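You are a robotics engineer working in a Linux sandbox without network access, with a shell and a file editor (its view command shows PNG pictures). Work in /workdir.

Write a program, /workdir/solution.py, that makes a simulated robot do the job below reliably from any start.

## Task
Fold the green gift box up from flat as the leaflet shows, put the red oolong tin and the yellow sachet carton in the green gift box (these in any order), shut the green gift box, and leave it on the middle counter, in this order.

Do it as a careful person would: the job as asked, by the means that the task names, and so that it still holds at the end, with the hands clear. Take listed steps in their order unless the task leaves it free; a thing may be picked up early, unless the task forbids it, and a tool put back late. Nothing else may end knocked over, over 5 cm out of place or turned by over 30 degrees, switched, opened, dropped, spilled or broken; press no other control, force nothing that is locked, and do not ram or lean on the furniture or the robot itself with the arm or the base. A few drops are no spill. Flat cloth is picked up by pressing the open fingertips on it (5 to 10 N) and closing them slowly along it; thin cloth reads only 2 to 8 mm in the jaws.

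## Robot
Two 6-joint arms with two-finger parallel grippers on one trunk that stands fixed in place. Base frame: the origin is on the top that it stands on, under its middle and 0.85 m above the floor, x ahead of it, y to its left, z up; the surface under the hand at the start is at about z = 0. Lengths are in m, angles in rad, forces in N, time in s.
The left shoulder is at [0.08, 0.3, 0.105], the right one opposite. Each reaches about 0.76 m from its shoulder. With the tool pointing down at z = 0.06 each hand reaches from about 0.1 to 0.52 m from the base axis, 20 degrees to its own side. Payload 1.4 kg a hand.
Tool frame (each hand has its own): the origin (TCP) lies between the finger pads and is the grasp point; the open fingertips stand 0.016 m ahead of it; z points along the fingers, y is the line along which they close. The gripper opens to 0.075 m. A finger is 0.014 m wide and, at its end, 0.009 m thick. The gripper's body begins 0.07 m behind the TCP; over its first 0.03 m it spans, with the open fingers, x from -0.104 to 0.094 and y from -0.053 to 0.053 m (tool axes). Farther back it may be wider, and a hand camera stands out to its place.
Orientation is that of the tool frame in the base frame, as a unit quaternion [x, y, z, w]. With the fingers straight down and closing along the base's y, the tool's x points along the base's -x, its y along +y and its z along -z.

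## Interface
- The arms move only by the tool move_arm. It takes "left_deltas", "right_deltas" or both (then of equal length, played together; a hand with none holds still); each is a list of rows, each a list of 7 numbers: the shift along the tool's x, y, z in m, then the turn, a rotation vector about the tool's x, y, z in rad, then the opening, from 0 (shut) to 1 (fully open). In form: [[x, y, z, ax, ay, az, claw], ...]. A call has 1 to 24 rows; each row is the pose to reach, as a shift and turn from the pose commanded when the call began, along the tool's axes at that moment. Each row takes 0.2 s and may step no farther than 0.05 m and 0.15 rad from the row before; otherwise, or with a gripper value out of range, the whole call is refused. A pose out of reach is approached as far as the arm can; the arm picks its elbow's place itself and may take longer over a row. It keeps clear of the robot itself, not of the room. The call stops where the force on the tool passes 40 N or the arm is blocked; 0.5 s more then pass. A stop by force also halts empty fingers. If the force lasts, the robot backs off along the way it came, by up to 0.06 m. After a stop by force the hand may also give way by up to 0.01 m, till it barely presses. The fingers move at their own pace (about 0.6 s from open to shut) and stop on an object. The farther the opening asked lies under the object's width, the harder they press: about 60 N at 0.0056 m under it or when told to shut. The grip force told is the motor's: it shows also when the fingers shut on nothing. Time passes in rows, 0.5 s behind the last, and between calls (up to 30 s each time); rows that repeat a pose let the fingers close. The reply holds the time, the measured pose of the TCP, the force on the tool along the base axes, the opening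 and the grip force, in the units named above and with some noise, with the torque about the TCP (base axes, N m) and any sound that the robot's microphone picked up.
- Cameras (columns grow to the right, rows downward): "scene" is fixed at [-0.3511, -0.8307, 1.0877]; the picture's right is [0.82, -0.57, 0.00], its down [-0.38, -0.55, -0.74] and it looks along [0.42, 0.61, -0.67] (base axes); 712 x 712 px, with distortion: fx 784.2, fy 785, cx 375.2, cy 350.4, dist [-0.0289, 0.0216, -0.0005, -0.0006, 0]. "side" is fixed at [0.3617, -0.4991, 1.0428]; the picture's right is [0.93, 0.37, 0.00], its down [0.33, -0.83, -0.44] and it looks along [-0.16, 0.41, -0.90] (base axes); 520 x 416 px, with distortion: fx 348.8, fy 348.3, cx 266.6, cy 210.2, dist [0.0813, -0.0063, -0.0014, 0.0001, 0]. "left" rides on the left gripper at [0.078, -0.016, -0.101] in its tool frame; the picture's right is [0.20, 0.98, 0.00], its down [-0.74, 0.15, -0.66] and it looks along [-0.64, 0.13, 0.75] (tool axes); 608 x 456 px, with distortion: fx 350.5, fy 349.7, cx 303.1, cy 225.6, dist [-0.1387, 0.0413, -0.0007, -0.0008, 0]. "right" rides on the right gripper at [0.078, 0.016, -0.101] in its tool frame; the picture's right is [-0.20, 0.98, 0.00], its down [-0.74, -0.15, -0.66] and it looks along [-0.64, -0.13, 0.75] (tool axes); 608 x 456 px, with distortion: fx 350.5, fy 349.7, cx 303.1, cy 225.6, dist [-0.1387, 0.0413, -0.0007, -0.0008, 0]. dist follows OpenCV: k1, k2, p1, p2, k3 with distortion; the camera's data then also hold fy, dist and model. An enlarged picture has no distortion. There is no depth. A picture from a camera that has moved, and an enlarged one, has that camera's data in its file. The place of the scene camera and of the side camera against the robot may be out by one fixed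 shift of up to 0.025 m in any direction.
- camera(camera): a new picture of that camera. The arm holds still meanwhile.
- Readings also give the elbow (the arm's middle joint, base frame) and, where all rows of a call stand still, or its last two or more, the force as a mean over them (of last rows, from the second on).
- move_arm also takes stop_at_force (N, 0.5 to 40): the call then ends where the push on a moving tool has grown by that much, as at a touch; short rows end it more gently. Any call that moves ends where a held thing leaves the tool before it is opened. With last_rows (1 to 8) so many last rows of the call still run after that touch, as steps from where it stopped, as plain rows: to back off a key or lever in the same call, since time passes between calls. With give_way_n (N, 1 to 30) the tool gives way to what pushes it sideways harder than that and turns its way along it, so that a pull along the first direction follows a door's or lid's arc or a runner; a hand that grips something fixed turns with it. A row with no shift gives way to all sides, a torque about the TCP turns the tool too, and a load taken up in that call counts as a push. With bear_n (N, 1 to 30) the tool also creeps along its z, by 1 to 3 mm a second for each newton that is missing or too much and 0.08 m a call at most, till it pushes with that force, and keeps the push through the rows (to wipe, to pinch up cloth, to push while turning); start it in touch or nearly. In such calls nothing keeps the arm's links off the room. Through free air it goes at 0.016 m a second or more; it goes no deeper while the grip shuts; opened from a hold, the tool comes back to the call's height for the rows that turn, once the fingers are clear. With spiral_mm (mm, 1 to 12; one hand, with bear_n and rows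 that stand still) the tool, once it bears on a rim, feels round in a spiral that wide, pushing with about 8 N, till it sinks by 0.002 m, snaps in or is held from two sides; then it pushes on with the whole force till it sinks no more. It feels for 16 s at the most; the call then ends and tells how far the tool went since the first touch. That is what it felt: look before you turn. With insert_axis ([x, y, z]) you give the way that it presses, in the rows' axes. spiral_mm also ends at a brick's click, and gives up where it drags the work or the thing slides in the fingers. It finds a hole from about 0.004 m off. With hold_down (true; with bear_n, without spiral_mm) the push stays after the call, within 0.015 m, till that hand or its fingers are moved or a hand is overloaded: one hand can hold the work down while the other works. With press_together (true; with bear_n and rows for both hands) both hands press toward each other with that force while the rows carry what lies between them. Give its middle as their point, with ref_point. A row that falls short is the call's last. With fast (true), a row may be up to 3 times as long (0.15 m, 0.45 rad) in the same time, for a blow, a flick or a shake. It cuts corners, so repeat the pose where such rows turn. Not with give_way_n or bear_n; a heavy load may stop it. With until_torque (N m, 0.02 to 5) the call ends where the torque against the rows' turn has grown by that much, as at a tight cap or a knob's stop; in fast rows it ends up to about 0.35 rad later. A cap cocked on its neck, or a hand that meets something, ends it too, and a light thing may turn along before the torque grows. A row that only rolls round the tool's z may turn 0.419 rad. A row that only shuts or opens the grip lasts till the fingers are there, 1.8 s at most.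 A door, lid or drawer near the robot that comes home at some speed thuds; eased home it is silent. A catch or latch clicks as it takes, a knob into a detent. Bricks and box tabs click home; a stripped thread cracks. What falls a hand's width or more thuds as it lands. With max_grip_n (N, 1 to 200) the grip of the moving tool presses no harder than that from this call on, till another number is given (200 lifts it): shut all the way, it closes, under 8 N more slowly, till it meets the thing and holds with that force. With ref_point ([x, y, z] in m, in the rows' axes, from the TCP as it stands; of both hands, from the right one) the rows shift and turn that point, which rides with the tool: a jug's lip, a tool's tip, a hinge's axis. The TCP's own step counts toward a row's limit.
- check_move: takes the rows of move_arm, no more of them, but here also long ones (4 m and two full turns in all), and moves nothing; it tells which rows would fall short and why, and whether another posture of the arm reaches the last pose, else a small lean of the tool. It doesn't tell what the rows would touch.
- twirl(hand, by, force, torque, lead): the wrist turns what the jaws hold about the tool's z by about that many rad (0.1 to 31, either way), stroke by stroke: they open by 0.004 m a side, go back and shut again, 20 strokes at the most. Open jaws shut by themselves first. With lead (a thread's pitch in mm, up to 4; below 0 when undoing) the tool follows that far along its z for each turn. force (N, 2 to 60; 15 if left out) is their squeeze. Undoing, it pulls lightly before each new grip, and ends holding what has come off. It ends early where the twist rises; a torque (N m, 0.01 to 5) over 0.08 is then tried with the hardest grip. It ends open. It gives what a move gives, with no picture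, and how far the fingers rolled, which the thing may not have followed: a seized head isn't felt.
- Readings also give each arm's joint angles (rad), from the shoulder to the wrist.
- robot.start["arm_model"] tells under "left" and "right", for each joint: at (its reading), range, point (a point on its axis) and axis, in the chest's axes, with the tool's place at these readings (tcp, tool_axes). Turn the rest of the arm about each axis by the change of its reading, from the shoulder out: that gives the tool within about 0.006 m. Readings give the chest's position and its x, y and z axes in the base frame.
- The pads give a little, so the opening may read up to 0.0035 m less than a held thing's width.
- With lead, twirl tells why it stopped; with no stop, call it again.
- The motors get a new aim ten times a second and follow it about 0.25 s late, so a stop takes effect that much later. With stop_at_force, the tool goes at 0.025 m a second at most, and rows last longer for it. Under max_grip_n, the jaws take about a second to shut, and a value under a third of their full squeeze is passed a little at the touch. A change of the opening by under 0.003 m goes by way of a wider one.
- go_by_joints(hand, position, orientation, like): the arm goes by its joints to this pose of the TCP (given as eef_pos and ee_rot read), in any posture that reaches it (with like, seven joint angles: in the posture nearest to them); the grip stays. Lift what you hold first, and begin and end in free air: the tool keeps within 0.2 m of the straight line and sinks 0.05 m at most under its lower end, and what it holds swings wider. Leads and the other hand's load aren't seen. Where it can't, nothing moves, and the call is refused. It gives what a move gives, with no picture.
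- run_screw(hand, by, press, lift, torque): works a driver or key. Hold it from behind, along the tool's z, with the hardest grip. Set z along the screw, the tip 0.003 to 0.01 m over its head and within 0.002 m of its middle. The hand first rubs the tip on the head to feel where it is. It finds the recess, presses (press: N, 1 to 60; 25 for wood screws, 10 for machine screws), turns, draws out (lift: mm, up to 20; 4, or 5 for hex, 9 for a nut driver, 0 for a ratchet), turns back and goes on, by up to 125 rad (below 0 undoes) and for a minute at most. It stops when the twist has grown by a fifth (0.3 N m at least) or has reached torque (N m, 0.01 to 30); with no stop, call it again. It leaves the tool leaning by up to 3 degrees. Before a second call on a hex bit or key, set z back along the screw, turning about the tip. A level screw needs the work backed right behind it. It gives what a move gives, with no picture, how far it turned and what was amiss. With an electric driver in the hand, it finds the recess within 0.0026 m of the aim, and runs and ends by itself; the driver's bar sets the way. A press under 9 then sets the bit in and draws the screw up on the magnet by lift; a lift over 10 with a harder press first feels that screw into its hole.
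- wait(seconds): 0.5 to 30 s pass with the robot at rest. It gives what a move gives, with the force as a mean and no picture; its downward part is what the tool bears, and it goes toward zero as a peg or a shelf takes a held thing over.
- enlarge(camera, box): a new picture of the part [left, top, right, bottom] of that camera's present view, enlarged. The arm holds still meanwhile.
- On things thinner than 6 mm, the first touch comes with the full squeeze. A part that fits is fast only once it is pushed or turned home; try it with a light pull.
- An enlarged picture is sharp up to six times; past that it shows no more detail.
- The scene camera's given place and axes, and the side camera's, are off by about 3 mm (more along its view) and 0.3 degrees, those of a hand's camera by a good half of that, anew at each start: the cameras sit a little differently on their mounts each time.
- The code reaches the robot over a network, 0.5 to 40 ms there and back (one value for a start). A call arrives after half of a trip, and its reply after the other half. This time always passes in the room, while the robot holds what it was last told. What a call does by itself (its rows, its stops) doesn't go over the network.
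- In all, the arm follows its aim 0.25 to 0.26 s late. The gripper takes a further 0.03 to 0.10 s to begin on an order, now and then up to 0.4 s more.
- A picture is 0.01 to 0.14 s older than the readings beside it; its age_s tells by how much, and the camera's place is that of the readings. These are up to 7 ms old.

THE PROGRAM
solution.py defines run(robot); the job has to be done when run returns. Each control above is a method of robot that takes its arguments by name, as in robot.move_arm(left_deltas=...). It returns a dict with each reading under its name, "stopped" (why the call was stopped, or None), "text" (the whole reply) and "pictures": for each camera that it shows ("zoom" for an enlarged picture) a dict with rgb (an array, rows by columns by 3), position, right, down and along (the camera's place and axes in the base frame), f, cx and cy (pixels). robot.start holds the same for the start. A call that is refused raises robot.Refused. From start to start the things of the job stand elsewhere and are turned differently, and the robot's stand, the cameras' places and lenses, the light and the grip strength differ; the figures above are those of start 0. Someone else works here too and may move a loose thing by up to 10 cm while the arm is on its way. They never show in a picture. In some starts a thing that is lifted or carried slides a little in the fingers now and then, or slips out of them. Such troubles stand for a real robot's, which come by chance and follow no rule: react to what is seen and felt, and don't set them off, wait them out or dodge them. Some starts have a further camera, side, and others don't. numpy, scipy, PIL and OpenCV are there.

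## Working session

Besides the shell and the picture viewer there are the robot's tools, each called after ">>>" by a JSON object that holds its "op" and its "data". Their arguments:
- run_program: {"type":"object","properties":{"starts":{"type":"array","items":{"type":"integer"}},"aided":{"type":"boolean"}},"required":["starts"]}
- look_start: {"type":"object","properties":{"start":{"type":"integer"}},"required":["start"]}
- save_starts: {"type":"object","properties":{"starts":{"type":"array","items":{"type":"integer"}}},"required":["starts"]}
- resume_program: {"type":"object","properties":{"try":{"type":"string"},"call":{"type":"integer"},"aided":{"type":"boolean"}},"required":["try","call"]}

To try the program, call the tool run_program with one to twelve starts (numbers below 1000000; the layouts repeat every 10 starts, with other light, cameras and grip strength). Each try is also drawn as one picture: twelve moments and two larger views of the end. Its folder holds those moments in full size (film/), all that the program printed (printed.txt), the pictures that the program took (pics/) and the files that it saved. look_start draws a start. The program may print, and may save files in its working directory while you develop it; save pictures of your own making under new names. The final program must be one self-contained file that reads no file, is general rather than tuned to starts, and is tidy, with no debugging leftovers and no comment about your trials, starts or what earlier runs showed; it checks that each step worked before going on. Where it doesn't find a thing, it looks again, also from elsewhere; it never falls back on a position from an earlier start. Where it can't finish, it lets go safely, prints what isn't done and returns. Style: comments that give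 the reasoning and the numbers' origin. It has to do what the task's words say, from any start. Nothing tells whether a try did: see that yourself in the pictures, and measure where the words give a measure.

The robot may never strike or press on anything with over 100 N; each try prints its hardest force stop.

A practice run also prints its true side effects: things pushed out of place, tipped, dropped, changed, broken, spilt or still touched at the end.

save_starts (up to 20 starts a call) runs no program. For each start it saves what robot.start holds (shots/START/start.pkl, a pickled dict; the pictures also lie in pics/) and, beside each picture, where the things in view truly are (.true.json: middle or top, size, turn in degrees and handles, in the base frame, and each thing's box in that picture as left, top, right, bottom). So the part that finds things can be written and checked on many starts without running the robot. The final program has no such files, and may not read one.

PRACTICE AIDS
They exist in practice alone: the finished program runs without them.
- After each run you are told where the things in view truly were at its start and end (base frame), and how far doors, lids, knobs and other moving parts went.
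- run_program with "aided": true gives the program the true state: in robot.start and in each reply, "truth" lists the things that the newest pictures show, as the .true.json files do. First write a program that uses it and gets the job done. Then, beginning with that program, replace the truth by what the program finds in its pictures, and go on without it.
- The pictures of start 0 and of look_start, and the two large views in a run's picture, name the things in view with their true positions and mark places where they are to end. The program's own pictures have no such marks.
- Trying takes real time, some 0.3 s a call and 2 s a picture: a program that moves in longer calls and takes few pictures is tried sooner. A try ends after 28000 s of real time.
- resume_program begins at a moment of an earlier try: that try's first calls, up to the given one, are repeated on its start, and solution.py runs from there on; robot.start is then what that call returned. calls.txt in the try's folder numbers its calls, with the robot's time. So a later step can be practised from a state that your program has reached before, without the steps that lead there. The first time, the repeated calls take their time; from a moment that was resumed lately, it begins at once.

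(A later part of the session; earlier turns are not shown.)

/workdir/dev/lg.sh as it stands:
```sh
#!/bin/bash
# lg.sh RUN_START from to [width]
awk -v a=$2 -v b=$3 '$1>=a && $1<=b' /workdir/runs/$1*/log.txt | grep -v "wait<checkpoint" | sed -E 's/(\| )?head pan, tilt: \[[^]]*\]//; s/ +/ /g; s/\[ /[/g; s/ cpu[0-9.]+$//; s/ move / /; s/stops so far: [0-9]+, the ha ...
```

```bash
cd /workdir; dev/lg.sh 087_start125 34 81 250 | cut -c1-250; echo; dev/lg.sh 087_start128 35 60 250 | head -14
```

```text
 34 70.4 ====== set_aside carton cpu 19
 36 70.4 ITEM carton scsi (array([255.2, -226.1, 8.5]), 110) ('true', array([250., -222., 9.]), 113.0, 0)
 37 71.9 travel<park<pick<set_aside l2 F[6 0 1] w74.8 g0 
 38 75.3 travel<pick<set_aside r13 F[3 1 1] w74.9 g0 
 41 75.3 ITEM carton riscsi (array([254.4, -224.9, 8.5]), 112) ('true', array([250., -222., 9.]), 113.0, 0)
 42 77.6 pick<set_aside r4 F[1 -1 2] w74.9 g0 
 43 79.5 pick<set_aside r5 F[-1 1 2] w74.9 g0 
 44 81.3 pick<set_aside r6 F[0 1 0] w50.7 g0 
 45 82.8 pick<set_aside r5 F[0 0 -3] w26.9 g0 
 45 82.8 TROUBLE the carton is not in the jaws set_aside:2015>pick:1988>check_grip:1993
 46 83.6 let_go<recover<recover l1 F[0 -1 2] w74.8 g0 
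 47 85.6 withdraw<let_go<recover<recover l7 F[-2 0 -2] w74.8 g0 
 48 86.3 let_go<recover<recover r1 F[0 0 -3] w0.0 g0 
 49 87.8 withdraw<let_go<recover<recover r5 F[1 0 -3] w0.0 g0 
 50 88.6 travel<park<let_go<recover<recover l1 F[0 0 1] w74.8 g0 
 51 91.6 travel<park<let_go<recover<recover r12 F[-5 0 -2] w0.0 g0 
 52 94.6 face<recover<recover l11 F[2 -1 1] w74.8 g0 
 53 99.3 face<recover<recover r15 F[1 3 3] w0.0 g0 
 57 99.3 U[scsileri] fit 0.76 box [143.5 25.1 -3.3] err [4.5 -3.9 -0.3]
 58 103.2 travel<park<recover<recover l11 F[-5 -2 -2] w74.8 g0 
 59 106.7 travel<park<recover<recover r14 F[-6 1 -2] w0.0 g0 
 60 107.7 ====== set_aside carton cpu 24
 62 107.7 ITEM carton scsi (array([313. , -266. , 8.5]), 108) ('true', array([311., -267., 9.]), 109.0, 0)
 64 107.7 ITEM carton scsi (array([314.4, -270.3, 8.5]), 108) ('true', array([311., -267., 9.]), 109.0, 0)
 65 112.1 travel<pick<set_aside r13 F[4 1 3] w74.9 g0 
 68 112.1 ITEM carton riscsi (array([314.3, -270.6, 8.5]), 110) ('true', array([311., -267., 9.]), 109.0, 0)
 69 114.4 pick<set_aside r4 F[0 0 2] w74.9 g0 
 70 116.3 pick<set_aside r5 F[0 0 2] w74.9 g0 
 71 118.1 pick<set_aside r6 F[-2 0 1] w53.8 g14 
 72 119.6 pick<set_aside r5 F[0 0 -3] w53.6 g17 
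 73 123.2 travel<put_down<set_aside r14 F[3 0 2] w53.6 g17 
 74 125.1 put_down<set_aside r7 F[0 -1 2] w53.6 g17 
 75 126.6 unhand<put_down<set_aside r5 F[-2 0 0] w61.7 g0 
 76 128.2 put_down<set_aside r5 F[0 0 -3] w72.3 g0 
 79 128.2 ITEM carton riscsi (array([262.2, -400.7, 8.5]), 178) ('true', array([260., -398., 9.]), 1.0, 0)
 80 130.4 travel<park<set_aside r5 F[-6 -1 -2] w72.3 g0 
 81 131.4 ====== pull_back cpu 27

 35 73.5 ====== set_aside carton cpu 17
 37 73.5 ITEM carton scsi (array([244.3, -176.7, 8.5]), 86) ('true', array([242., -176., 9.]), 88.0, 0)
 38 78.3 travel<pick<set_aside r17 F[3 2 1] w74.9 g0 
 41 78.3 ITEM carton riscsi (array([242. , -176.9, 8.5]), 88) ('true', array([242., -176., 9.]), 88.0, 0)
 42 80.8 pick<set_aside r4 F[1 1 3] w74.9 g0 
 43 82.7 pick<set_aside r5 F[0 0 3] w74.9 g0 
 44 84.5 pick<set_aside r6 F[0 0 1] w51.2 g0 
 45 86.2 pick<set_aside r5 F[0 1 -4] w24.0 g0 
 45 86.2 TROUBLE the carton is not in the jaws set_aside:2015>pick:1988>check_grip:1993
 46 86.9 let_go<recover<recover l1 F[2 1 1] w75.1 g0 
 47 88.9 withdraw<let_go<recover<recover l7 F[-4 -1 -3] w75.1 g0 
 48 89.7 let_go<recover<recover r1 F[0 0 -2] w0.8 g0 
 49 91.6 withdraw<let_go<recover<recover r7 F[-1 2 -2] w25.8 g0 
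 50 92.8 travel<park<let_go<recover<recover l2 F[-1 -1 6] w75.1 g0 
```

```bash
cd /workdir; dev/lg.sh 087_start124 506 560 250 | sed -E 's/feL 89.*//' ; echo; dev/lg.sh 087_start128 546 604 250 | sed -E 's/feL 89.*//'; grep -n "ITEMS =" -A3 src/c_vision.py
```

```text
 506 832.9 ====== pack tin cpu 122
 508 832.9 U[scsi] fit 0.92 box [247.9 41.9 1.8] err [-5.1 0.9 -0.2] F 88 B 85 tuck 42 
 510 832.9 ITEM tin scsi (array([226.2, 338.4, 8.5]), 124) ('true', array([233., 341., 9.]), 123.0, 0)
 511 837.1 travel<pick<pack l12 F[3 -1 2] w75.3 g0 
 514 837.1 ITEM tin lescsi (array([226.6, 341.8, 8.5]), 120) ('true', array([233., 341., 9.]), 123.0, 0)
 515 839.3 pick<pack l4 F[1 -1 3] w75.3 g0 
 516 841.4 pick<pack l5 F[-3 0 2] w75.2 g0 stopped in row 5 (left hand): the force on the tool changed by as much as was asked; the commanded pose now lies on the row's line, as far along as the tool got 
 516 841.4 TROUBLE stopped in row 5 (left hand): the force on the tool changed by as much as was asked; the commanded pose now lies on the row's line, as far along as the tool got pack:2034>pick:1982>move:1066>move_together:1085>send:1117
 517 842.1 let_go<recover<recover l1 F[1 0 -2] w75.3 g0 
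 518 844.1 withdraw<let_go<recover<recover l7 F[1 -1 -3] w75.3 g0 
 519 844.8 let_go<recover<recover r1 F[-4 1 -1] w61.2 g0 
 520 846.7 withdraw<let_go<recover<recover r7 F[-6 0 -2] w74.9 g0 
 521 849.7 travel<park<let_go<recover<recover l12 F[-5 0 -3] w75.3 g0 
 522 850.4 go_b travel<park<let_go<recover<recover l0 F[-5 1 -3] w75.3 g0 
 523 851.1 travel<park<let_go<recover<recover r1 F[6 -1 1] w74.9 g0 
 524 851.9 go_b travel<park<let_go<recover<recover r0 F[6 -1 1] w74.9 g0 
 525 854.8 face<recover<recover l11 F[1 0 4] w75.3 g0 
 526 858.6 face<recover<recover r13 F[3 3 2] w74.9 g0 
 530 858.6 U[scsileri] fit 0.93 box [247.9 42. 2. ] err [-5.1 1. 0. ] F 88 B 85 tuck 43 
 531 862.4 travel<park<recover<recover l13 F[-5 -1 -2] w75.3 g0 
 532 866.2 travel<park<recover<recover r14 F[-6 1 -2] w74.9 g0 
 533 867.2 ====== pack tin cpu 126
 535 867.2 U[scsi] fit 0.92 box [247.9 41.9 1.8] err [-5.1 0.9 -0.2] F 88 B 85 tuck 42 
 537 867.2 ITEM tin scsi (array([247.3, 392.7, 8.5]), 124) ('true', array([253., 394., 9.]), 124.0, 0)
 538 871.1 travel<pick<pack l11 F[4 1 2] w75.3 g0 
 541 871.1 ITEM tin lescsi (array([246. , 394.8, 8.5]), 122) ('true', array([253., 394., 9.]), 124.0, 0)
 542 873.2 pick<pack l4 F[0 -1 2] w75.3 g0 
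 543 875.1 pick<pack l5 F[-1 -1 3] w75.3 g0 
 544 876.8 pick<pack l6 F[4 2 0] w51.4 g17 
 545 878.3 pick<pack l5 F[1 -2 -3] w51.4 g17 
 546 882.1 travel<approach<pack l14 F[1 1 0] w51.4 g16 
 549 882.1 U[scsile] fit 0.88 box [247.5 41.7 1.8] err [-5.5 0.7 -0.2] F 87 B 85 tuck 41 
 550 883.4 approach<pack l1 F[1 -1 0] w51.4 g16 
 551 887.3 pack l17 F[-2 -1 2] w51.4 g16 
 552 888.8 unhand<pack l5 F[0 -4 0] w59.4 g0 
 553 891.8 pack l11 F[2 -4 2] w59.4 g0 
 556 891.8 U[scsile] fit 0.93 box [247.7 42. 1.9] err [-5.3 1. -0.1] F 87 B 85 tuck 41 
 558 891.8 ITEM tin lescsi (array([256.2, 30.1, 28.5]), 92) ('true', array([263., 33., 29.]), 92.0, 0)
 559 898.6 travel<park<pack l22 F[-5 -1 -1] w59.4 g0 
 560 899.6 ====== fold_wing 1 cpu 131

 546 905.1 ====== pack tin cpu 128
 548 905.1 U[scsi] fit 0.87 box [236.6 45.7 1.6] err [4.6 -0.3 -0.4] F 88 B 86 tuck 40 
 550 905.1 ITEM tin scsi (array([264.7, 395.5, 8.5]), 20) ('true', array([260., 398., 9.]), 19.0, 0)
 551 907.6 travel<pick<pack l4 F[4 2 2] w75.1 g0 
 554 907.6 ITEM tin lescsi (array([266.8, 397.7, 8.5]), 18) ('true', array([260., 398., 9.]), 19.0, 0)
 555 909.9 pick<pack l4 F[0 1 2] w75.1 g0 
 556 911.8 pick<pack l5 F[0 0 2] w75.1 g0 
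 557 913.6 pick<pack l6 F[0 0 0] w51.9 g6 
 558 915.6 pick<pack l5 F[2 1 1] w33.7 g0 stopped in row 5 (left hand): the held thing left the tool 
 558 915.6 TROUBLE stopped in row 5 (left hand): the held thing left the tool pack:2034>pick:1987>move:1066>move_together:1085>send:1117
 559 917.1 travel<put_down<let_go<recover<recover l4 F[4 0 1] w8.9 g0 
 560 917.8 go_b travel<put_down<let_go<recover<recover l0 F[2 1 1] w0.1 g44 
 561 919.8 put_down<let_go<recover<recover l7 F[-2 0 35] w0.1 g44 
 562 920.7 unhand<put_down<let_go<recover<recover l5 F[-2 2 18] w13.1 g2  stopped in row 2 (left hand): the force on the tool passed its limit at 41 N  
 563 921.4 let_go<recover<recover r1 F[4 0 2] w61.3 g0  
 564 923.5 withdraw<let_go<recover<recover r7 F[-7 1 -3] w74.4 g0  
 565 924.9 travel<park<let_go<recover<recover l4 F[-5 -1 -2] w8.8 g0  
 566 925.6 go_b travel<park<let_go<recover<recover l0 F[3 1 0] w8.8 g0  
 567 926.4 travel<park<let_go<recover<recover r1 F[6 -1 1] w74.4 g0  
 568 927.2 go_b travel<park<let_go<recover<recover r0 F[6 -2 1] w74.4 g0  
 569 932.0 face<recover<recover l20 F[3 0 3] w8.8 g0  
 570 935.1 face<recover<recover r12 F[3 2 3] w74.4 g0  
 574 935.1 U[scsileri] fit 0.93 box [236.9 45.6 1.6] err [4.9 -0.4 -0.4] F 88 B 86 tuck 40 
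 575 940.7 travel<park<recover<recover l21 F[-3 -1 -1] w8.8 g0  
 576 943.7 travel<park<recover<recover r12 F[-6 1 -3] w74.4 g0  
 577 944.7 ====== pack tin cpu 132
 579 944.7 U[scsi] fit 0.88 box [236.7 45.6 1.6] err [4.7 -0.4 -0.4] F 88 B 86 tuck 40 
 581 944.7 ITEM tin scsi (array([266.1, 394.3, 8.5]), 20) ('true', array([262., 396., 9.]), 18.0, 0)
 582 947.3 travel<pick<pack l4 F[4 2 1] w75.1 g0  
 585 947.3 ITEM tin lescsi (array([267. , 396.3, 8.5]), 18) ('true', array([262., 396., 9.]), 18.0, 0)
 586 949.5 pick<pack l4 F[1 -1 2] w75.1 g0  
 587 951.4 pick<pack l5 F[0 -1 3] w75.1 g0  
 588 953.2 pick<pack l6 F[2 2 0] w51.8 g4  
 589 954.8 pick<pack l5 F[0 0 -4] w51.5 g17  
 590 961.4 travel<approach<pack l24 F[-2 3 -4] w51.5 g17  
 591 965.8 travel<approach<pack l19 F[0 0 2] w51.5 g17  
 594 965.8 U[scsile] fit 0.79 box [236.4 45.5 1.4] err [4.4 -0.5 -0.6] F 88 B 87 tuck 40 
 595 967.2 approach<pack l1 F[0 5 -3] w51.5 g18  
 596 971.1 pack l17 F[-1 0 2] w51.5 g17  
 597 972.7 unhand<pack l5 F[0 -2 1] w59.1 g0  
 598 975.5 pack l11 F[1 -2 -3] w59.1 g0  
 601 975.5 U[scsile] fit 0.87 box [236.4 45.4 1.3] err [4.4 -0.6 -0.7] F 87 B 87 tuck 41 
 603 975.5 ITEM tin lescsi (array([245.5, 40.5, 28.5]), 88) ('true', array([241., 43., 29.]), 92.0, 0)
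 604 983.3 travel<park<pack l22 F[-4 0 -1] w59.1 g0  
3:ITEMS = {'tin': np.array([88., 52, 17]), 'carton': np.array([94., 55, 17])}    # measured from pictures
4-LEAFLET_LEAN = .445    # it leans back by 24 degrees
5-CELL = 3               # pixels to a cell of the coarse maps
6-
```

```bash
cd /workdir; cat src/c_vision.py
```

```text
# ---------------------------------------------------------------------------------- seeing

ITEMS = {'tin': np.array([88., 52, 17]), 'carton': np.array([94., 55, 17])}    # measured from pictures
LEAFLET_LEAN = .445    # it leans back by 24 degrees
CELL = 3               # pixels to a cell of the coarse maps

# Where each part lies in the estimated state: the box (shift, tilt, yaw), its creases, the fixed
# cameras (shift, turn) and the arms' calibrations.
SLOT = {'box': slice(0, 6), 'creases': slice(6, 22), 'scene': slice(22, 28), 'side': slice(28, 34),
        'left': slice(34, 55), 'right': slice(55, 76)}
STATE = 76

GOOD_FIT, POOR_FIT = .7, .55    # share of the expected edges that is found when the model is right, and wrong
ENOUGH = 8                      # edge points, 24 mm of edge, that prove or disprove a crease's angle
# found and lead: the edge points found, and by how many they outnumber the others. shown and missed:
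# for each crease, how many of the points that move with it were found, and not.
Fit = collections.namedtuple('Fit', 'agreement found lead shown missed state covariance')


def tint_of(rgb):
    """The camera's colour cast, from the pale surfaces that fill most of a picture."""
    pixels = rgb[::4, ::4].reshape(-1, 3) + 1.
    bright, dull = pixels.max(1), pixels.min(1)
    pale = pixels[(bright < 245) & (dull > 50) & (dull > .7 * bright)]
    return np.median(pale / pale.mean(1, keepdims=True), 0) if len(pale) > 200 else np.ones(3)


def given_pose(picture):
    axes = Rotation.from_matrix(np.c_[picture['right'], picture['down'], picture['along']]).as_matrix()
    return pose(np.array(picture['position']) * 1e3, axes)


class View:
    """One picture, freed of distortion and colour cast, with maps of the colours that matter."""

    def __init__(self, picture, source, tint, robot_balls, mount=None):
        self.source, self.mount = source, mount
        self.focal = np.array([picture['f'], picture.get('fy', picture['f'])])
        self.centre = np.array([picture['cx'], picture['cy']])
        self.given = given_pose(picture)
        self.joints = None if mount is None else inverse(source, self.given @ inv(mount))[0]
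        self.size = np.array(picture['rgb'].shape[1::-1])
        lens = np.array([[self.focal[0], 0, self.centre[0]], [0, self.focal[1], self.centre[1]], [0, 0, 1]])
        maps = cv2.initUndistortRectifyMap(lens, np.array(picture.get('dist', [0] * 5), float), None, lens,
                                           tuple(map(int, self.size)), cv2.CV_32FC1)
        self.rgb = cv2.remap(np.ascontiguousarray(picture['rgb']), *maps, cv2.INTER_LINEAR, borderMode=cv2.BORDER_REPLICATE)
        r, g, b = cv2.split(cv2.GaussianBlur(np.float32(self.rgb), (0, 0), .7) / np.float32(tint) + 4)
        # Ratios of the channels hold in sun and shade alike; half-way up each ramp lies between
        # the thing's colour and the counter's grey or the cut edges' tan. The card's green over red
        # is about 0.4; it throws up to 0.25 on the counter under a raised panel.
        over_red, over_blue = np.log(g / r), np.log(g / b)
        self.chroma = g - r
        ramps = {'box': np.minimum(over_red, 2.2 * over_blue) - .12,
                 'tin': -over_red - 1.5 * np.maximum(over_blue, 0) - .05,
                 'carton': np.min([over_blue - over_red - .14, 4 * over_blue + 2.2 * over_red, .25 - 3 * over_red], 0)}
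        self.colour = {thing: np.clip(ramp / .24, 0, 1) for thing, ramp in ramps.items()}
        self.robot_balls = robot_balls
        self.pose = self.given
        self.hidden = self.weight = None

    def pixels(self, points):
        local = apply(inv(self.pose), points)
        return local[..., :2] / np.maximum(local[..., 2:], 8) * self.focal + self.centre

    def rays(self, pixels):
        rays = np.c_[(pixels - self.centre) / self.focal, np.ones(len(pixels))] @ self.pose[:3, :3].T
        return rays / norm(rays, axis=1, keepdims=True)

    def sample(self, image, pixels, outside=0):
        at_ = np.float32(pixels).reshape(-1, 2)
        at_ = np.pad(at_, ((0, -len(at_) % 256 + 256), (0, 0))).reshape(-1, 256, 2)
        values = cv2.remap(image, at_, None, cv2.INTER_LINEAR, borderValue=outside)
        return values.ravel()[:pixels.size // 2].reshape(pixels.shape[:-1])

    def shrunk(self, image):
        w, h = self.size // CELL
        return cv2.resize(image[:h * CELL, :w * CELL], (int(w), int(h)), interpolation=cv2.INTER_AREA)

    def mask_robot(self):
        self.hidden = np.zeros(self.size[::-1], np.float32)
        depth = apply(inv(self.pose), self.robot_balls[:, :3])[:, 2]
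        for centre, z, r in zip(self.pixels(self.robot_balls[:, :3]), depth, self.robot_balls[:, 3]):
            if z > r + 15 and abs(centre).max() < 3000:
                slant = np.hypot(1, norm((centre - self.centre) / self.focal))
                cv2.circle(self.hidden, tuple(map(int, centre)), int((1.15 * r + 3) * self.focal[0] / z * slant), 1, -1)

    def solid(self, *things):
        """Where these things' colours fill more than a cut edge's width."""
        return cv2.morphologyEx(np.max([self.colour[thing] for thing in things], 0), cv2.MORPH_OPEN, np.ones((9, 9)))

    def scale(self, point):
        """mm to a pixel at that point."""
        return max(norm(point - self.pose[:3, 3]), 150) / self.focal[0]

    def draw(self, shapes, canvas=None):
        """Yields the coarse silhouette of each set of convex polygons."""
        empty = np.zeros(self.size[::-1] // CELL, np.float32) if canvas is None else canvas
        for polygons in np.int32(np.clip(((self.pixels(shapes) + .5) / CELL - .5) * 4, -30000, 30000)):
            canvas = empty.copy()
            for polygon in polygons:
                cv2.fillConvexPoly(canvas, polygon, 1, shift=2)
            yield canvas

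    def overlap(self, shapes, weight, canvas=None):
        """For each set of polygons, the weight that it covers, in mm2."""
        area = (CELL * self.scale(shapes[0].reshape(-1, 3).mean(0))) ** 2
        return area * np.array([drawn.ravel() @ weight.ravel() for drawn in self.draw(shapes, canvas)])

    def evidence(self, thing, doubt=0):
        """+1 where the picture has the thing's colour, -1 where it has not, 0 behind the robot."""
        colour = self.colour[thing]
        return self.shrunk(colour * (1 - doubt) - (1 - colour) * (1 - self.hidden))


def grid(*axes):
    return np.array(list(itertools.product(*axes)), float)


def climb(merit, start, steps, reach=2):
    """Coarse-to-fine search on a grid round the best point so far."""
    best = np.array(start, float)
    for step in steps:
        options = best + grid(*[range(-reach, reach + 1)] * len(best)) * step
        best = options[np.argmax(merit(options))]
    return best


def flats(options, z=0):
    """Poses on the counter from rows of x, y and yaw."""
    T = np.tile(up(z), (len(options), 1, 1))
    T[:, :3, :3], T[:, :2, 3] = swivel(2, np.radians(options[:, 2])), options[:, :2]
    return T


class World:
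    """What is known of the box, the items, the leaflet, the cameras and the arms: a Kalman filter."""

    def __init__(self):
        self.state = np.r_[np.zeros(34), ARM_GUESS, ARM_GUESS]
        fixed = [14] * 3 + [.35] * 3    # as the task states for the fixed cameras
        self.covariance = np.diag(np.r_[np.ones(22), fixed, fixed, ARM_SPREAD, ARM_SPREAD] ** 2)
        self.items = {}        # name: pose of its middle, for those on the counter
        self.leaflet = None    # x of its foot, and the y of its two ends
        self.locked = {}       # crease: angle, for those that a finished side wall holds
        self.agreement = 0.

    @property
    def box(self):
        x = self.state
        return pose(x[:3], spin([x[3], x[4], 0]) @ turn(Z, x[5]))

    @property
    def angles(self):
        return dict(zip(CREASES, self.state[SLOT['creases']]))

    def calibration(self, hand):
        return self.state[SLOT[hand]]

    def spread(self, crease):
        i = 6 + CREASES.index(crease)
        return self.covariance[i, i] ** .5

    def expect(self, box=None, angles=()):
        if box is not None:
            self.state[:6] = [*box[:2, 3], 0, 0, 0, bearing(box[:3, 0])]
        for name, angle in dict(angles).items():
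            self.state[6 + CREASES.index(name)] = angle

    def forget(self, box_spread, crease_spreads):
        """The box may have moved: start it afresh, level on the counter, and keep the calibration."""
        self.state[2:5] = 0
        self.covariance[:22], self.covariance[:, :22] = 0, 0
        self.covariance[:22, :22] = np.diag(np.r_[box_spread, crease_spreads] ** 2.)

    def camera(self, view, state, wobble=np.zeros(6)):
        """True pose of a view's camera; wobble is what the calibration leaves unexplained in it."""
        part = state[SLOT[view.source]]
        if view.mount is None:
            return pose(view.given[:3, 3] + part[:3] + wobble[:3], spin(part[3:] + wobble[3:]) @ view.given[:3, :3])
        tool = true_tool(view.source, part, view.joints)
        return pose(wobble[:3]) @ about(tool[:3, 3], wobble[3:]) @ tool @ view.mount @ pose(
            view.mount[:3, :3].T @ part[15:18], spin(part[18:]))

    def prepare(self, view, wobble=np.zeros(6)):
        view.pose = self.camera(view, self.state, wobble)
        view.mask_robot()
        view.hidden = np.maximum(view.hidden, view.solid('tin', 'carton'))
        doubt = np.zeros_like(view.hidden)
        if self.leaflet is not None:    # its pictures are green too
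            foot, right, left = self.leaflet
            sheet = [[foot + LEAFLET_LEAN * z, y, z] for z, ys in ((0, (right, left)), (265, (left, right)))
                     for y in np.linspace(*ys, 8)]
            cv2.fillConvexPoly(doubt, np.int32(np.clip(view.pixels(sheet), -9000, 9000)), .6)
        view.weight = view.evidence('box', doubt)

    # Coarse searches by silhouette: they bring the model within reach of the fit to edges.

    def place(self, views, steps, start=None):
        """Shifts and turns the box on the counter to where its silhouette fits best."""
        local = outlines(fold(self.angles))[0]
        start = self.state[[0, 1, 5]] if start is None else start

        def merit(options):
            shapes = carry(flats(options)[:, None, None], local)
            return sum(view.overlap(shapes, view.weight) for view in views) - 3 * norm(options - start, axis=1)

        best = climb(merit, start, steps)
        self.state[[0, 1, 5]] = best
        return merit(best[None])[0]

    def aim(self, view):
        """The wobble that turns a hand camera's picture onto the box, before that arm is calibrated."""
        shapes, placed = outlines(fold(self.angles, self.box)), view.pose
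        pivot = true_tool(view.source, self.calibration(view.source), view.joints)[:3, 3]

        def merit(options):
            turned = [apply(about(placed[:3, 3], -placed[:3, :3] @ option), shapes[0]) for option in options]
            return view.overlap(np.array(turned), view.weight) - 10 * norm(options, axis=1)

        vector = placed[:3, :3] @ climb(merit, NIL, (4, 1.5))
        return np.r_[apply(about(placed[:3, 3], vector), pivot) - pivot, vector]

    def scan(self, views, ranges, expected):
        """Tries one crease, or two together, through their ranges: the faces must lie on green, and
        the cut edges, which show a panel even in front of another one, must not."""
        creases, step = list(ranges), 2 if len(ranges) == 1 else 6
        options = grid(*[expected[name] + step * np.arange((low - expected[name]) // step, (high - expected[name]) / step + 1)
                         for name, (low, high) in ranges.items()])
        moving = HANGS_ON[:, [CREASES.index(name) for name in creases]].any(1)
        still = [name for name, moves in zip(NAMES, moving) if not moves]
        poses = fold({**self.angles, **dict(zip(creases, options.T))}, self.box)
        shapes = outlines(poses, [name for name in NAMES if name not in still])
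        rim = np.flatnonzero(moving[RIM_PANEL])[::len(creases) ** 2]
        frames = stacked(poses)[:, RIM_PANEL[rim]]
        points, outward = carry(frames, RIM_POINT[rim]), swing(frames, RIM_OUT[rim])
        merit = -100 * np.minimum(((options - [expected[name] for name in creases]) / 20) ** 2, 2).sum(1)
        for view in views:
            rest = next(view.draw(outlines(poses, still)))
            merit += view.overlap(shapes, view.weight, rest)
            rays = points - view.pose[:3, 3]
            far = norm(rays, axis=2)
            rays /= far[..., None]
            pixels = view.pixels(points)
            green = view.sample(view.colour['box'], pixels, .5)
            gain = np.maximum(-np.sum(rays * outward, 2), 0) * view.sample(rest, pixels / CELL)
            gain *= (1 - green) * (1 - view.sample(view.hidden, pixels)) - green
            counts = np.nonzero(gain)
            gain[counts] *= cast(poses, view.pose[:3, 3], rays[counts], still)[0] > far[counts] - 2
            merit += 2 * CARD * RIM_STEP * len(creases) ** 2 * gain.sum(1)
        self.expect(angles=zip(creases, options[np.argmax(merit)]))

    # The fine fit.

    @staticmethod
    def edges(view, poses):
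        """Where this view should show a green face bordering on something else: along cut edges, and along
        creases that stand against the background. Gives panel numbers, points and normals in the picture."""
        eye, frames = view.pose[:3, 3], stacked(poses)
        eyes = np.einsum('nji,nj->ni', frames[:, :3, :3], eye - frames[:, :3, 3])
        upper = RIM_POINT + np.outer(np.sign(eyes[RIM_PANEL, 2] - CARD / 2) * CARD / 2, Z)
        flank = np.cross(FOLD_AXIS, eyes[FOLD_PARENT] - FOLD_POINT)
        flank /= norm(flank, axis=1, keepdims=True)
        panels, twins = np.r_[RIM_PANEL, FOLD_PARENT, FOLD_PARENT], np.r_[RIM_PANEL, FOLD_PANEL, FOLD_PANEL]
        local = np.r_[upper, FOLD_POINT + flank * CARD / 2, FOLD_POINT - flank * CARD / 2]
        points = carry(frames[panels], local)
        pixels = view.pixels(points)
        along = view.pixels(points + swing(frames[panels], np.r_[np.cross(RIM_OUT, Z), FOLD_AXIS, FOLD_AXIS])) - pixels
        outward = view.pixels(points + swing(frames[panels], np.r_[RIM_OUT, flank, -flank])) - pixels
        normal = np.c_[-along[:, 1], along[:, 0]] / (norm(along, axis=1, keepdims=True) + 1e-9)
        normal *= np.sign(np.sum(normal * outward, 1))[:, None]
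        keep = np.flatnonzero((pixels > 6).all(1) & (pixels < view.size - 7).all(1) & (norm(along, axis=1) > .15)
                              & (view.sample(view.hidden, pixels + 5 * normal) < .5))
        cut = panels[keep] == twins[keep]
        inward = np.where(cut, 2.5, 2.5 + CARD / view.scale(frames[0, :3, 3]))[:, None]
        probes = np.r_[pixels[keep] - inward * normal[keep], pixels[keep] + 2 * normal[keep]]
        _, who, face = (part.reshape(2, -1) for part in cast(poses, eye, view.rays(probes)))
        own = (who[0] == panels[keep]) | (who[0] == twins[keep])
        keep = keep[own & face[0] & np.where(cut, ~face[1], who[1] < 0)]
        return panels[keep], local[keep], normal[keep]

    @staticmethod
    def seek(view, pixels, normal, reach):
        """How far along each normal the green ends (pixels), and whether it does so within reach."""
        steps = np.arange(-np.ceil(reach) - 4, np.ceil(reach) + 4.1, .5)
        line = pixels[:, None] + steps[:, None] * normal[:, None]
        green, chroma = view.sample(view.colour['box'], line), view.sample(view.chroma, line)
        ends = (green[:, 3:-13] > .5) & (np.minimum(green[:, 10:-6], green[:, 13:-3]) < .5)
        strength = np.sqrt(np.maximum(chroma[:, 6:-10] - chroma[:, 10:-6], 0)) * ends * (1 - .5 * abs(steps[8:-8]) / (reach + 1))
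        rows, best = np.arange(len(line)), np.argmax(strength, 1)
        near = best[:, None] + np.arange(4, 12)
        slope = np.maximum(chroma[rows[:, None], near] - chroma[rows[:, None], near + 1], 0) ** 2 + 1e-9
        return np.sum(slope * (steps[near] + .25), 1) / slope.sum(1), strength[rows, best] > 0

    def fit(self, views, prior, reaches=(7, 4.5, 3, 2, 2), wobbles=None):
        """Fits the whole state to the edges in these views, starting from the present state."""
        size = STATE + 6 * len(views)
        loose = [[.2] * 3 + [.01] * 3 if view.mount is None else [.7] * 3 + [.25] * 3 for view in views]
        known = np.diag(np.r_[np.zeros(STATE), np.ravel(loose) ** -2.])
        known[:STATE, :STATE] = np.linalg.inv(self.covariance)
        prior = np.r_[prior, np.zeros(size - STATE)]
        x = np.r_[self.state, np.zeros(size - STATE) if wobbles is None else np.ravel(wobbles)]
        own = [np.arange(STATE + 6 * i, STATE + 6 * i + 6) for i in range(len(views))]
        motions = [self.camera_motion(view, x, columns) for view, columns in zip(views, own)]
        for round_, reach in enumerate(reaches):
            self.state = x[:STATE]
            poses = fold(self.angles, self.box)
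            for view, columns in zip(views, own):
                view.pose = self.camera(view, x, x[columns])
            if round_ % 2 == 0:
                edges = [self.edges(view, poses) for view in views]
            parts = [self.residuals(view, poses, *edge, motion, reach) for view, edge, motion in zip(views, edges, motions)]
            error, slopes, found = map(np.concatenate, zip(*parts))
            change = np.zeros(size)
            for _ in range(4):    # Cauchy weights; an edge point counts as good to about 1 mm
                weight = found / (1 + ((error + slopes @ change) / max(.6, reach / 4)) ** 2)
                information = known + (slopes.T * weight) @ slopes
                change = np.linalg.solve(information, known @ (prior - x) - (slopes.T * weight) @ error)
            x = x + change
        self.state, self.covariance = x[:STATE], np.linalg.inv(information)[:STATE, :STATE]
        found &= abs(error + slopes @ change) < 1
        moving = np.minimum((slopes[:, SLOT['creases']] / .4) ** 2, 1)    # in full from 23 mm off the crease
        self.agreement = found.sum() / (len(found) + 10)
        return Fit(self.agreement, found.sum(), found.sum() - (~found).sum(), found @ moving, ~found @ moving,
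                   self.state, self.covariance)

    def camera_motion(self, view, x, columns):
        """How each entry of the state shifts and turns a view's camera: 6 x entries, in mm and degrees."""
        motion, base = np.zeros((6, len(x))), self.camera(view, x, x[columns])
        for i in np.r_[np.arange(STATE)[SLOT[view.source]], columns]:
            nudged = x + .1 * (np.arange(len(x)) == i)
            moved = self.camera(view, nudged, nudged[columns])
            motion[:, i] = np.r_[moved[:3, 3] - base[:3, 3], rotvec(moved[:3, :3] @ base[:3, :3].T)] / .1
        return motion

    def residuals(self, view, poses, panels, local, normal, motion, reach):
        """Distances (mm) from the model's edges to those seen, their slopes over the state, and which were seen."""
        points = carry(stacked(poses)[panels], local)
        shift, found = self.seek(view, view.pixels(points), normal, reach / view.scale(self.state[:3]) + .5)
        seen = apply(inv(view.pose), points)
        across = np.c_[normal, -np.sum(normal * seen[:, :2], 1) / seen[:, 2]] @ view.pose[:3, :3].T

        def rigid(pivot):
            return np.c_[across, np.radians(np.cross(points - pivot, across))]

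        slopes = -rigid(view.pose[:3, 3]) @ motion
        slopes[:, :6] = rigid(self.state[:3])
        moment = rigid(NIL)[:, 3:]
        for i, name in enumerate(CREASES):
            point, axis = apply(poses[name], HINGE[name][0]), poses[name][:3, :3] @ HINGE[name][1]
            slopes[:, 6 + i] = HANGS_ON[panels, i] * (moment @ axis + np.radians(across @ np.cross(point, axis)))
        return -shift * seen[:, 2] / view.focal[0], slopes, found

    def update(self, views, ranges, anew=False):
        """Fits the box to new views. The creases named are searched through their ranges; if the edges then
        agree badly, so is the box's place (anew: widely), and then any crease whose panel is not where expected."""
        self.expect(angles=self.locked)
        for view in views:
            self.prepare(view)
        expected, start, covariance = self.angles, self.state.copy(), self.covariance

        def attempt(ranges, steps=(), begin=start):
            loose = [name for name in CREASES if name in ranges and name not in self.locked]
            self.state, self.covariance = np.r_[begin[:22], start[22:]], covariance.copy()
            for view in views:
                view.pose = self.camera(view, self.state)
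            self.place(views, steps)
            for name in loose:
                chain = {'back': 'lid', 'lid': 'tuck', 'outerL': 'topL', 'outerR': 'topR'}.get(name)
                if chain in loose:
                    self.scan(views, {name: ranges[name], chain: ranges[chain]}, expected)
                self.scan(views, {name: ranges[name]}, expected)
            self.forget([10, 10, .4, .5, .5, 4], [1 if name in self.locked else 10 if name in loose else 3 for name in CREASES])
            fit = self.fit(views, self.state.copy())
            for i, name in enumerate(CREASES):    # a crease keeps the angle expected unless the edges show another
                if fit.shown[i] < max(fit.missed[i], ENOUGH):
                    self.state[6 + i], self.covariance[6 + i, 6 + i] = expected[name], 100
            return fit

        best = attempt(ranges)
        if best.agreement < GOOD_FIT:
            other = attempt(ranges, [[45, 45, 15]] * anew + [[14, 14, 6], [5, 5, 2]])
            best = other if other.agreement > best.agreement + .04 else best
        for _ in range(3):
            astray = {name: (max(min(expected[name] - 45, -10), -25), max(expected[name] + 45, 95))
                      for name, shown, missed in zip(CREASES, best.shown, best.missed)
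                      if name not in self.locked and missed > max(2 * shown, ENOUGH)}
            other = attempt({**ranges, **astray}, begin=best.state) if astray.items() - ranges.items() else best
            if other.lead < best.lead + 2 * ENOUGH:
                break
            best, ranges = other, {**ranges, **astray}
        self.agreement, self.state, self.covariance = best.agreement, best.state, best.covariance
        if self.agreement < GOOD_FIT:    # a poor fit must not spoil the calibration
            self.state[22:], self.covariance[22:, 22:] = start[22:], covariance[22:, 22:]
            self.covariance[:22, 22:], self.covariance[22:, :22] = 0, 0

    def green_beyond(self, views, angles):
        """Of the silhouette that the box would lose with these other angles: the mm2 that are green, and plain."""
        areas = np.zeros(2)
        for view in views:
            self.prepare(view)
            this, other = (next(view.draw(outlines(fold({**self.angles, **change}, self.box)))) for change in ({}, angles))
            weight = view.weight * this * (1 - cv2.dilate(other, np.ones((3, 3)))) * (CELL * view.scale(self.state[:3])) ** 2
            areas += np.maximum(weight, 0).sum(), np.maximum(-weight, 0).sum()
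        return areas

    def find_blank(self, views):
        """Searches the counter in front of the robot for the flat blank."""
        for view in views:
            self.prepare(view)
        local = outlines(fold({}))[0]
        options = grid(range(0, 321, 40), range(-200, 281, 40), range(-180, 180, 20))
        shapes = carry(flats(options)[:, None, None], local)
        merit = sum(view.overlap(shapes, view.weight) for view in views)
        steps = [[12, 12, 6], [4, 4, 2]]
        self.place(views, steps, max(options[np.argsort(-merit)[:4]], key=lambda start: self.place(views, steps, start)))
        self.forget([50, 50, .05, .03, .03, 20], np.full(16, .2))
        self.fit(views, self.state.copy(), (20, 12, 7, 4, 3, 2, 2))

    def calibrate(self, view):
        """Takes in a hand camera's picture of the blank while that lies still."""
        state, covariance = self.state.copy(), self.covariance
        self.prepare(view)
        wobble = self.aim(view)
        self.prepare(view, wobble)
        fit = self.fit([view], state, (12, 8, 5, 3, 2, 2), [wobble])
        if fit.agreement < GOOD_FIT or fit.found < 50:
            self.state, self.covariance = state, covariance
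            return False
        return True

    def beyond_blank(self, view):
        """A light copy of a view that holds only where it is green, and where not, apart from blank and robot."""
        self.prepare(view)
        blank = cv2.dilate(next(view.draw(outlines(fold(self.angles, self.box)))), np.ones((5, 5)))
        known, green = 1 - np.maximum(view.shrunk(view.hidden), blank), view.shrunk(view.colour['box'])
        light = copy.copy(view)
        light.colour, light.chroma, light.hidden = [known * green, known * (1 - green)], None, None
        return light

    def find_leaflet(self, views):
        """The leaning plane on which the green pictures seen from several places coincide."""
        spots, best = grid(range(-400, 601, 6), range(15, 230, 6)), (0, None)
        for view in views:
            view.pose = self.camera(view, self.state)
        for foot in range(280, 560, 4):
            points = np.c_[foot + LEAFLET_LEAN * spots[:, 1], spots]
            green, plain = np.array([[view.sample(part, (view.pixels(points) - 1) / CELL) for part in view.colour]
                                     for view in views]).sum(0)
            votes = green * (green - 1 - plain) / (green + plain + 1)
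            if np.maximum(votes, 0).sum() > best[0]:
                ys = spots[(votes > .3), 0]
                best = np.maximum(votes, 0).sum(), (foot, *np.percentile(ys, [1, 99]) + [-40, 40]) if len(ys) > 20 else None
        self.leaflet = best[1]

    def find_item(self, views, name, near=None, height=0):
        """Pose of the tin or the carton on the counter (or, near a point, that much above it), or None."""
        half = ITEMS[name] / 2
        corners = grid((-1, 1), (-1, 1), (-1, 1)) * half
        faces = corners[[[1, 3, 7, 5], [0, 1, 3, 2], [4, 5, 7, 6], [0, 1, 5, 4], [2, 3, 7, 6]]]
        weights, blobs = [], []
        for view in views:
            view.pose = self.camera(view, self.state)
            view.mask_robot()
            weights.append(view.evidence(name))
            weights[-1] *= np.where(weights[-1] < 0, .4, 1)    # print and glare break up its colour
            spots = cv2.morphologyEx(np.uint8(weights[-1] > .3), cv2.MORPH_OPEN, np.ones((2, 2)))
            _, _, stats, middles = cv2.connectedComponentsWithStats(spots)
            for area, ray in zip(stats[1:, 4], view.rays(middles[1:] * CELL + 1)):
                point = view.pose[:3, 3] + ray * (height + 12 - view.pose[2, 3]) / min(ray[2], -.01)
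                within = -50 < point[0] < 550 and abs(point[1]) < 620 if near is None else norm((point - near)[:2]) < 60
                if within:
                    blobs.append((area * (CELL * view.scale(point)) ** 2, *point[:2]))
        if not blobs or max(blobs)[0] < 150:
            return None

        def merit(options):
            shapes = carry(flats(options, height + half[2])[:, None, None], faces)
            return sum(view.overlap(shapes, weight) for view, weight in zip(views, weights))

        options = grid(range(-30, 31, 10), range(-30, 31, 10), range(0, 180, 20)) + [*max(blobs)[1:], 0]
        best = climb(merit, options[np.argmax(merit(options))], [[4, 4, 6], [1.5, 1.5, 2]])
        return flats(best[None], height + half[2])[0] if merit(best[None])[0] > 600 else None
```

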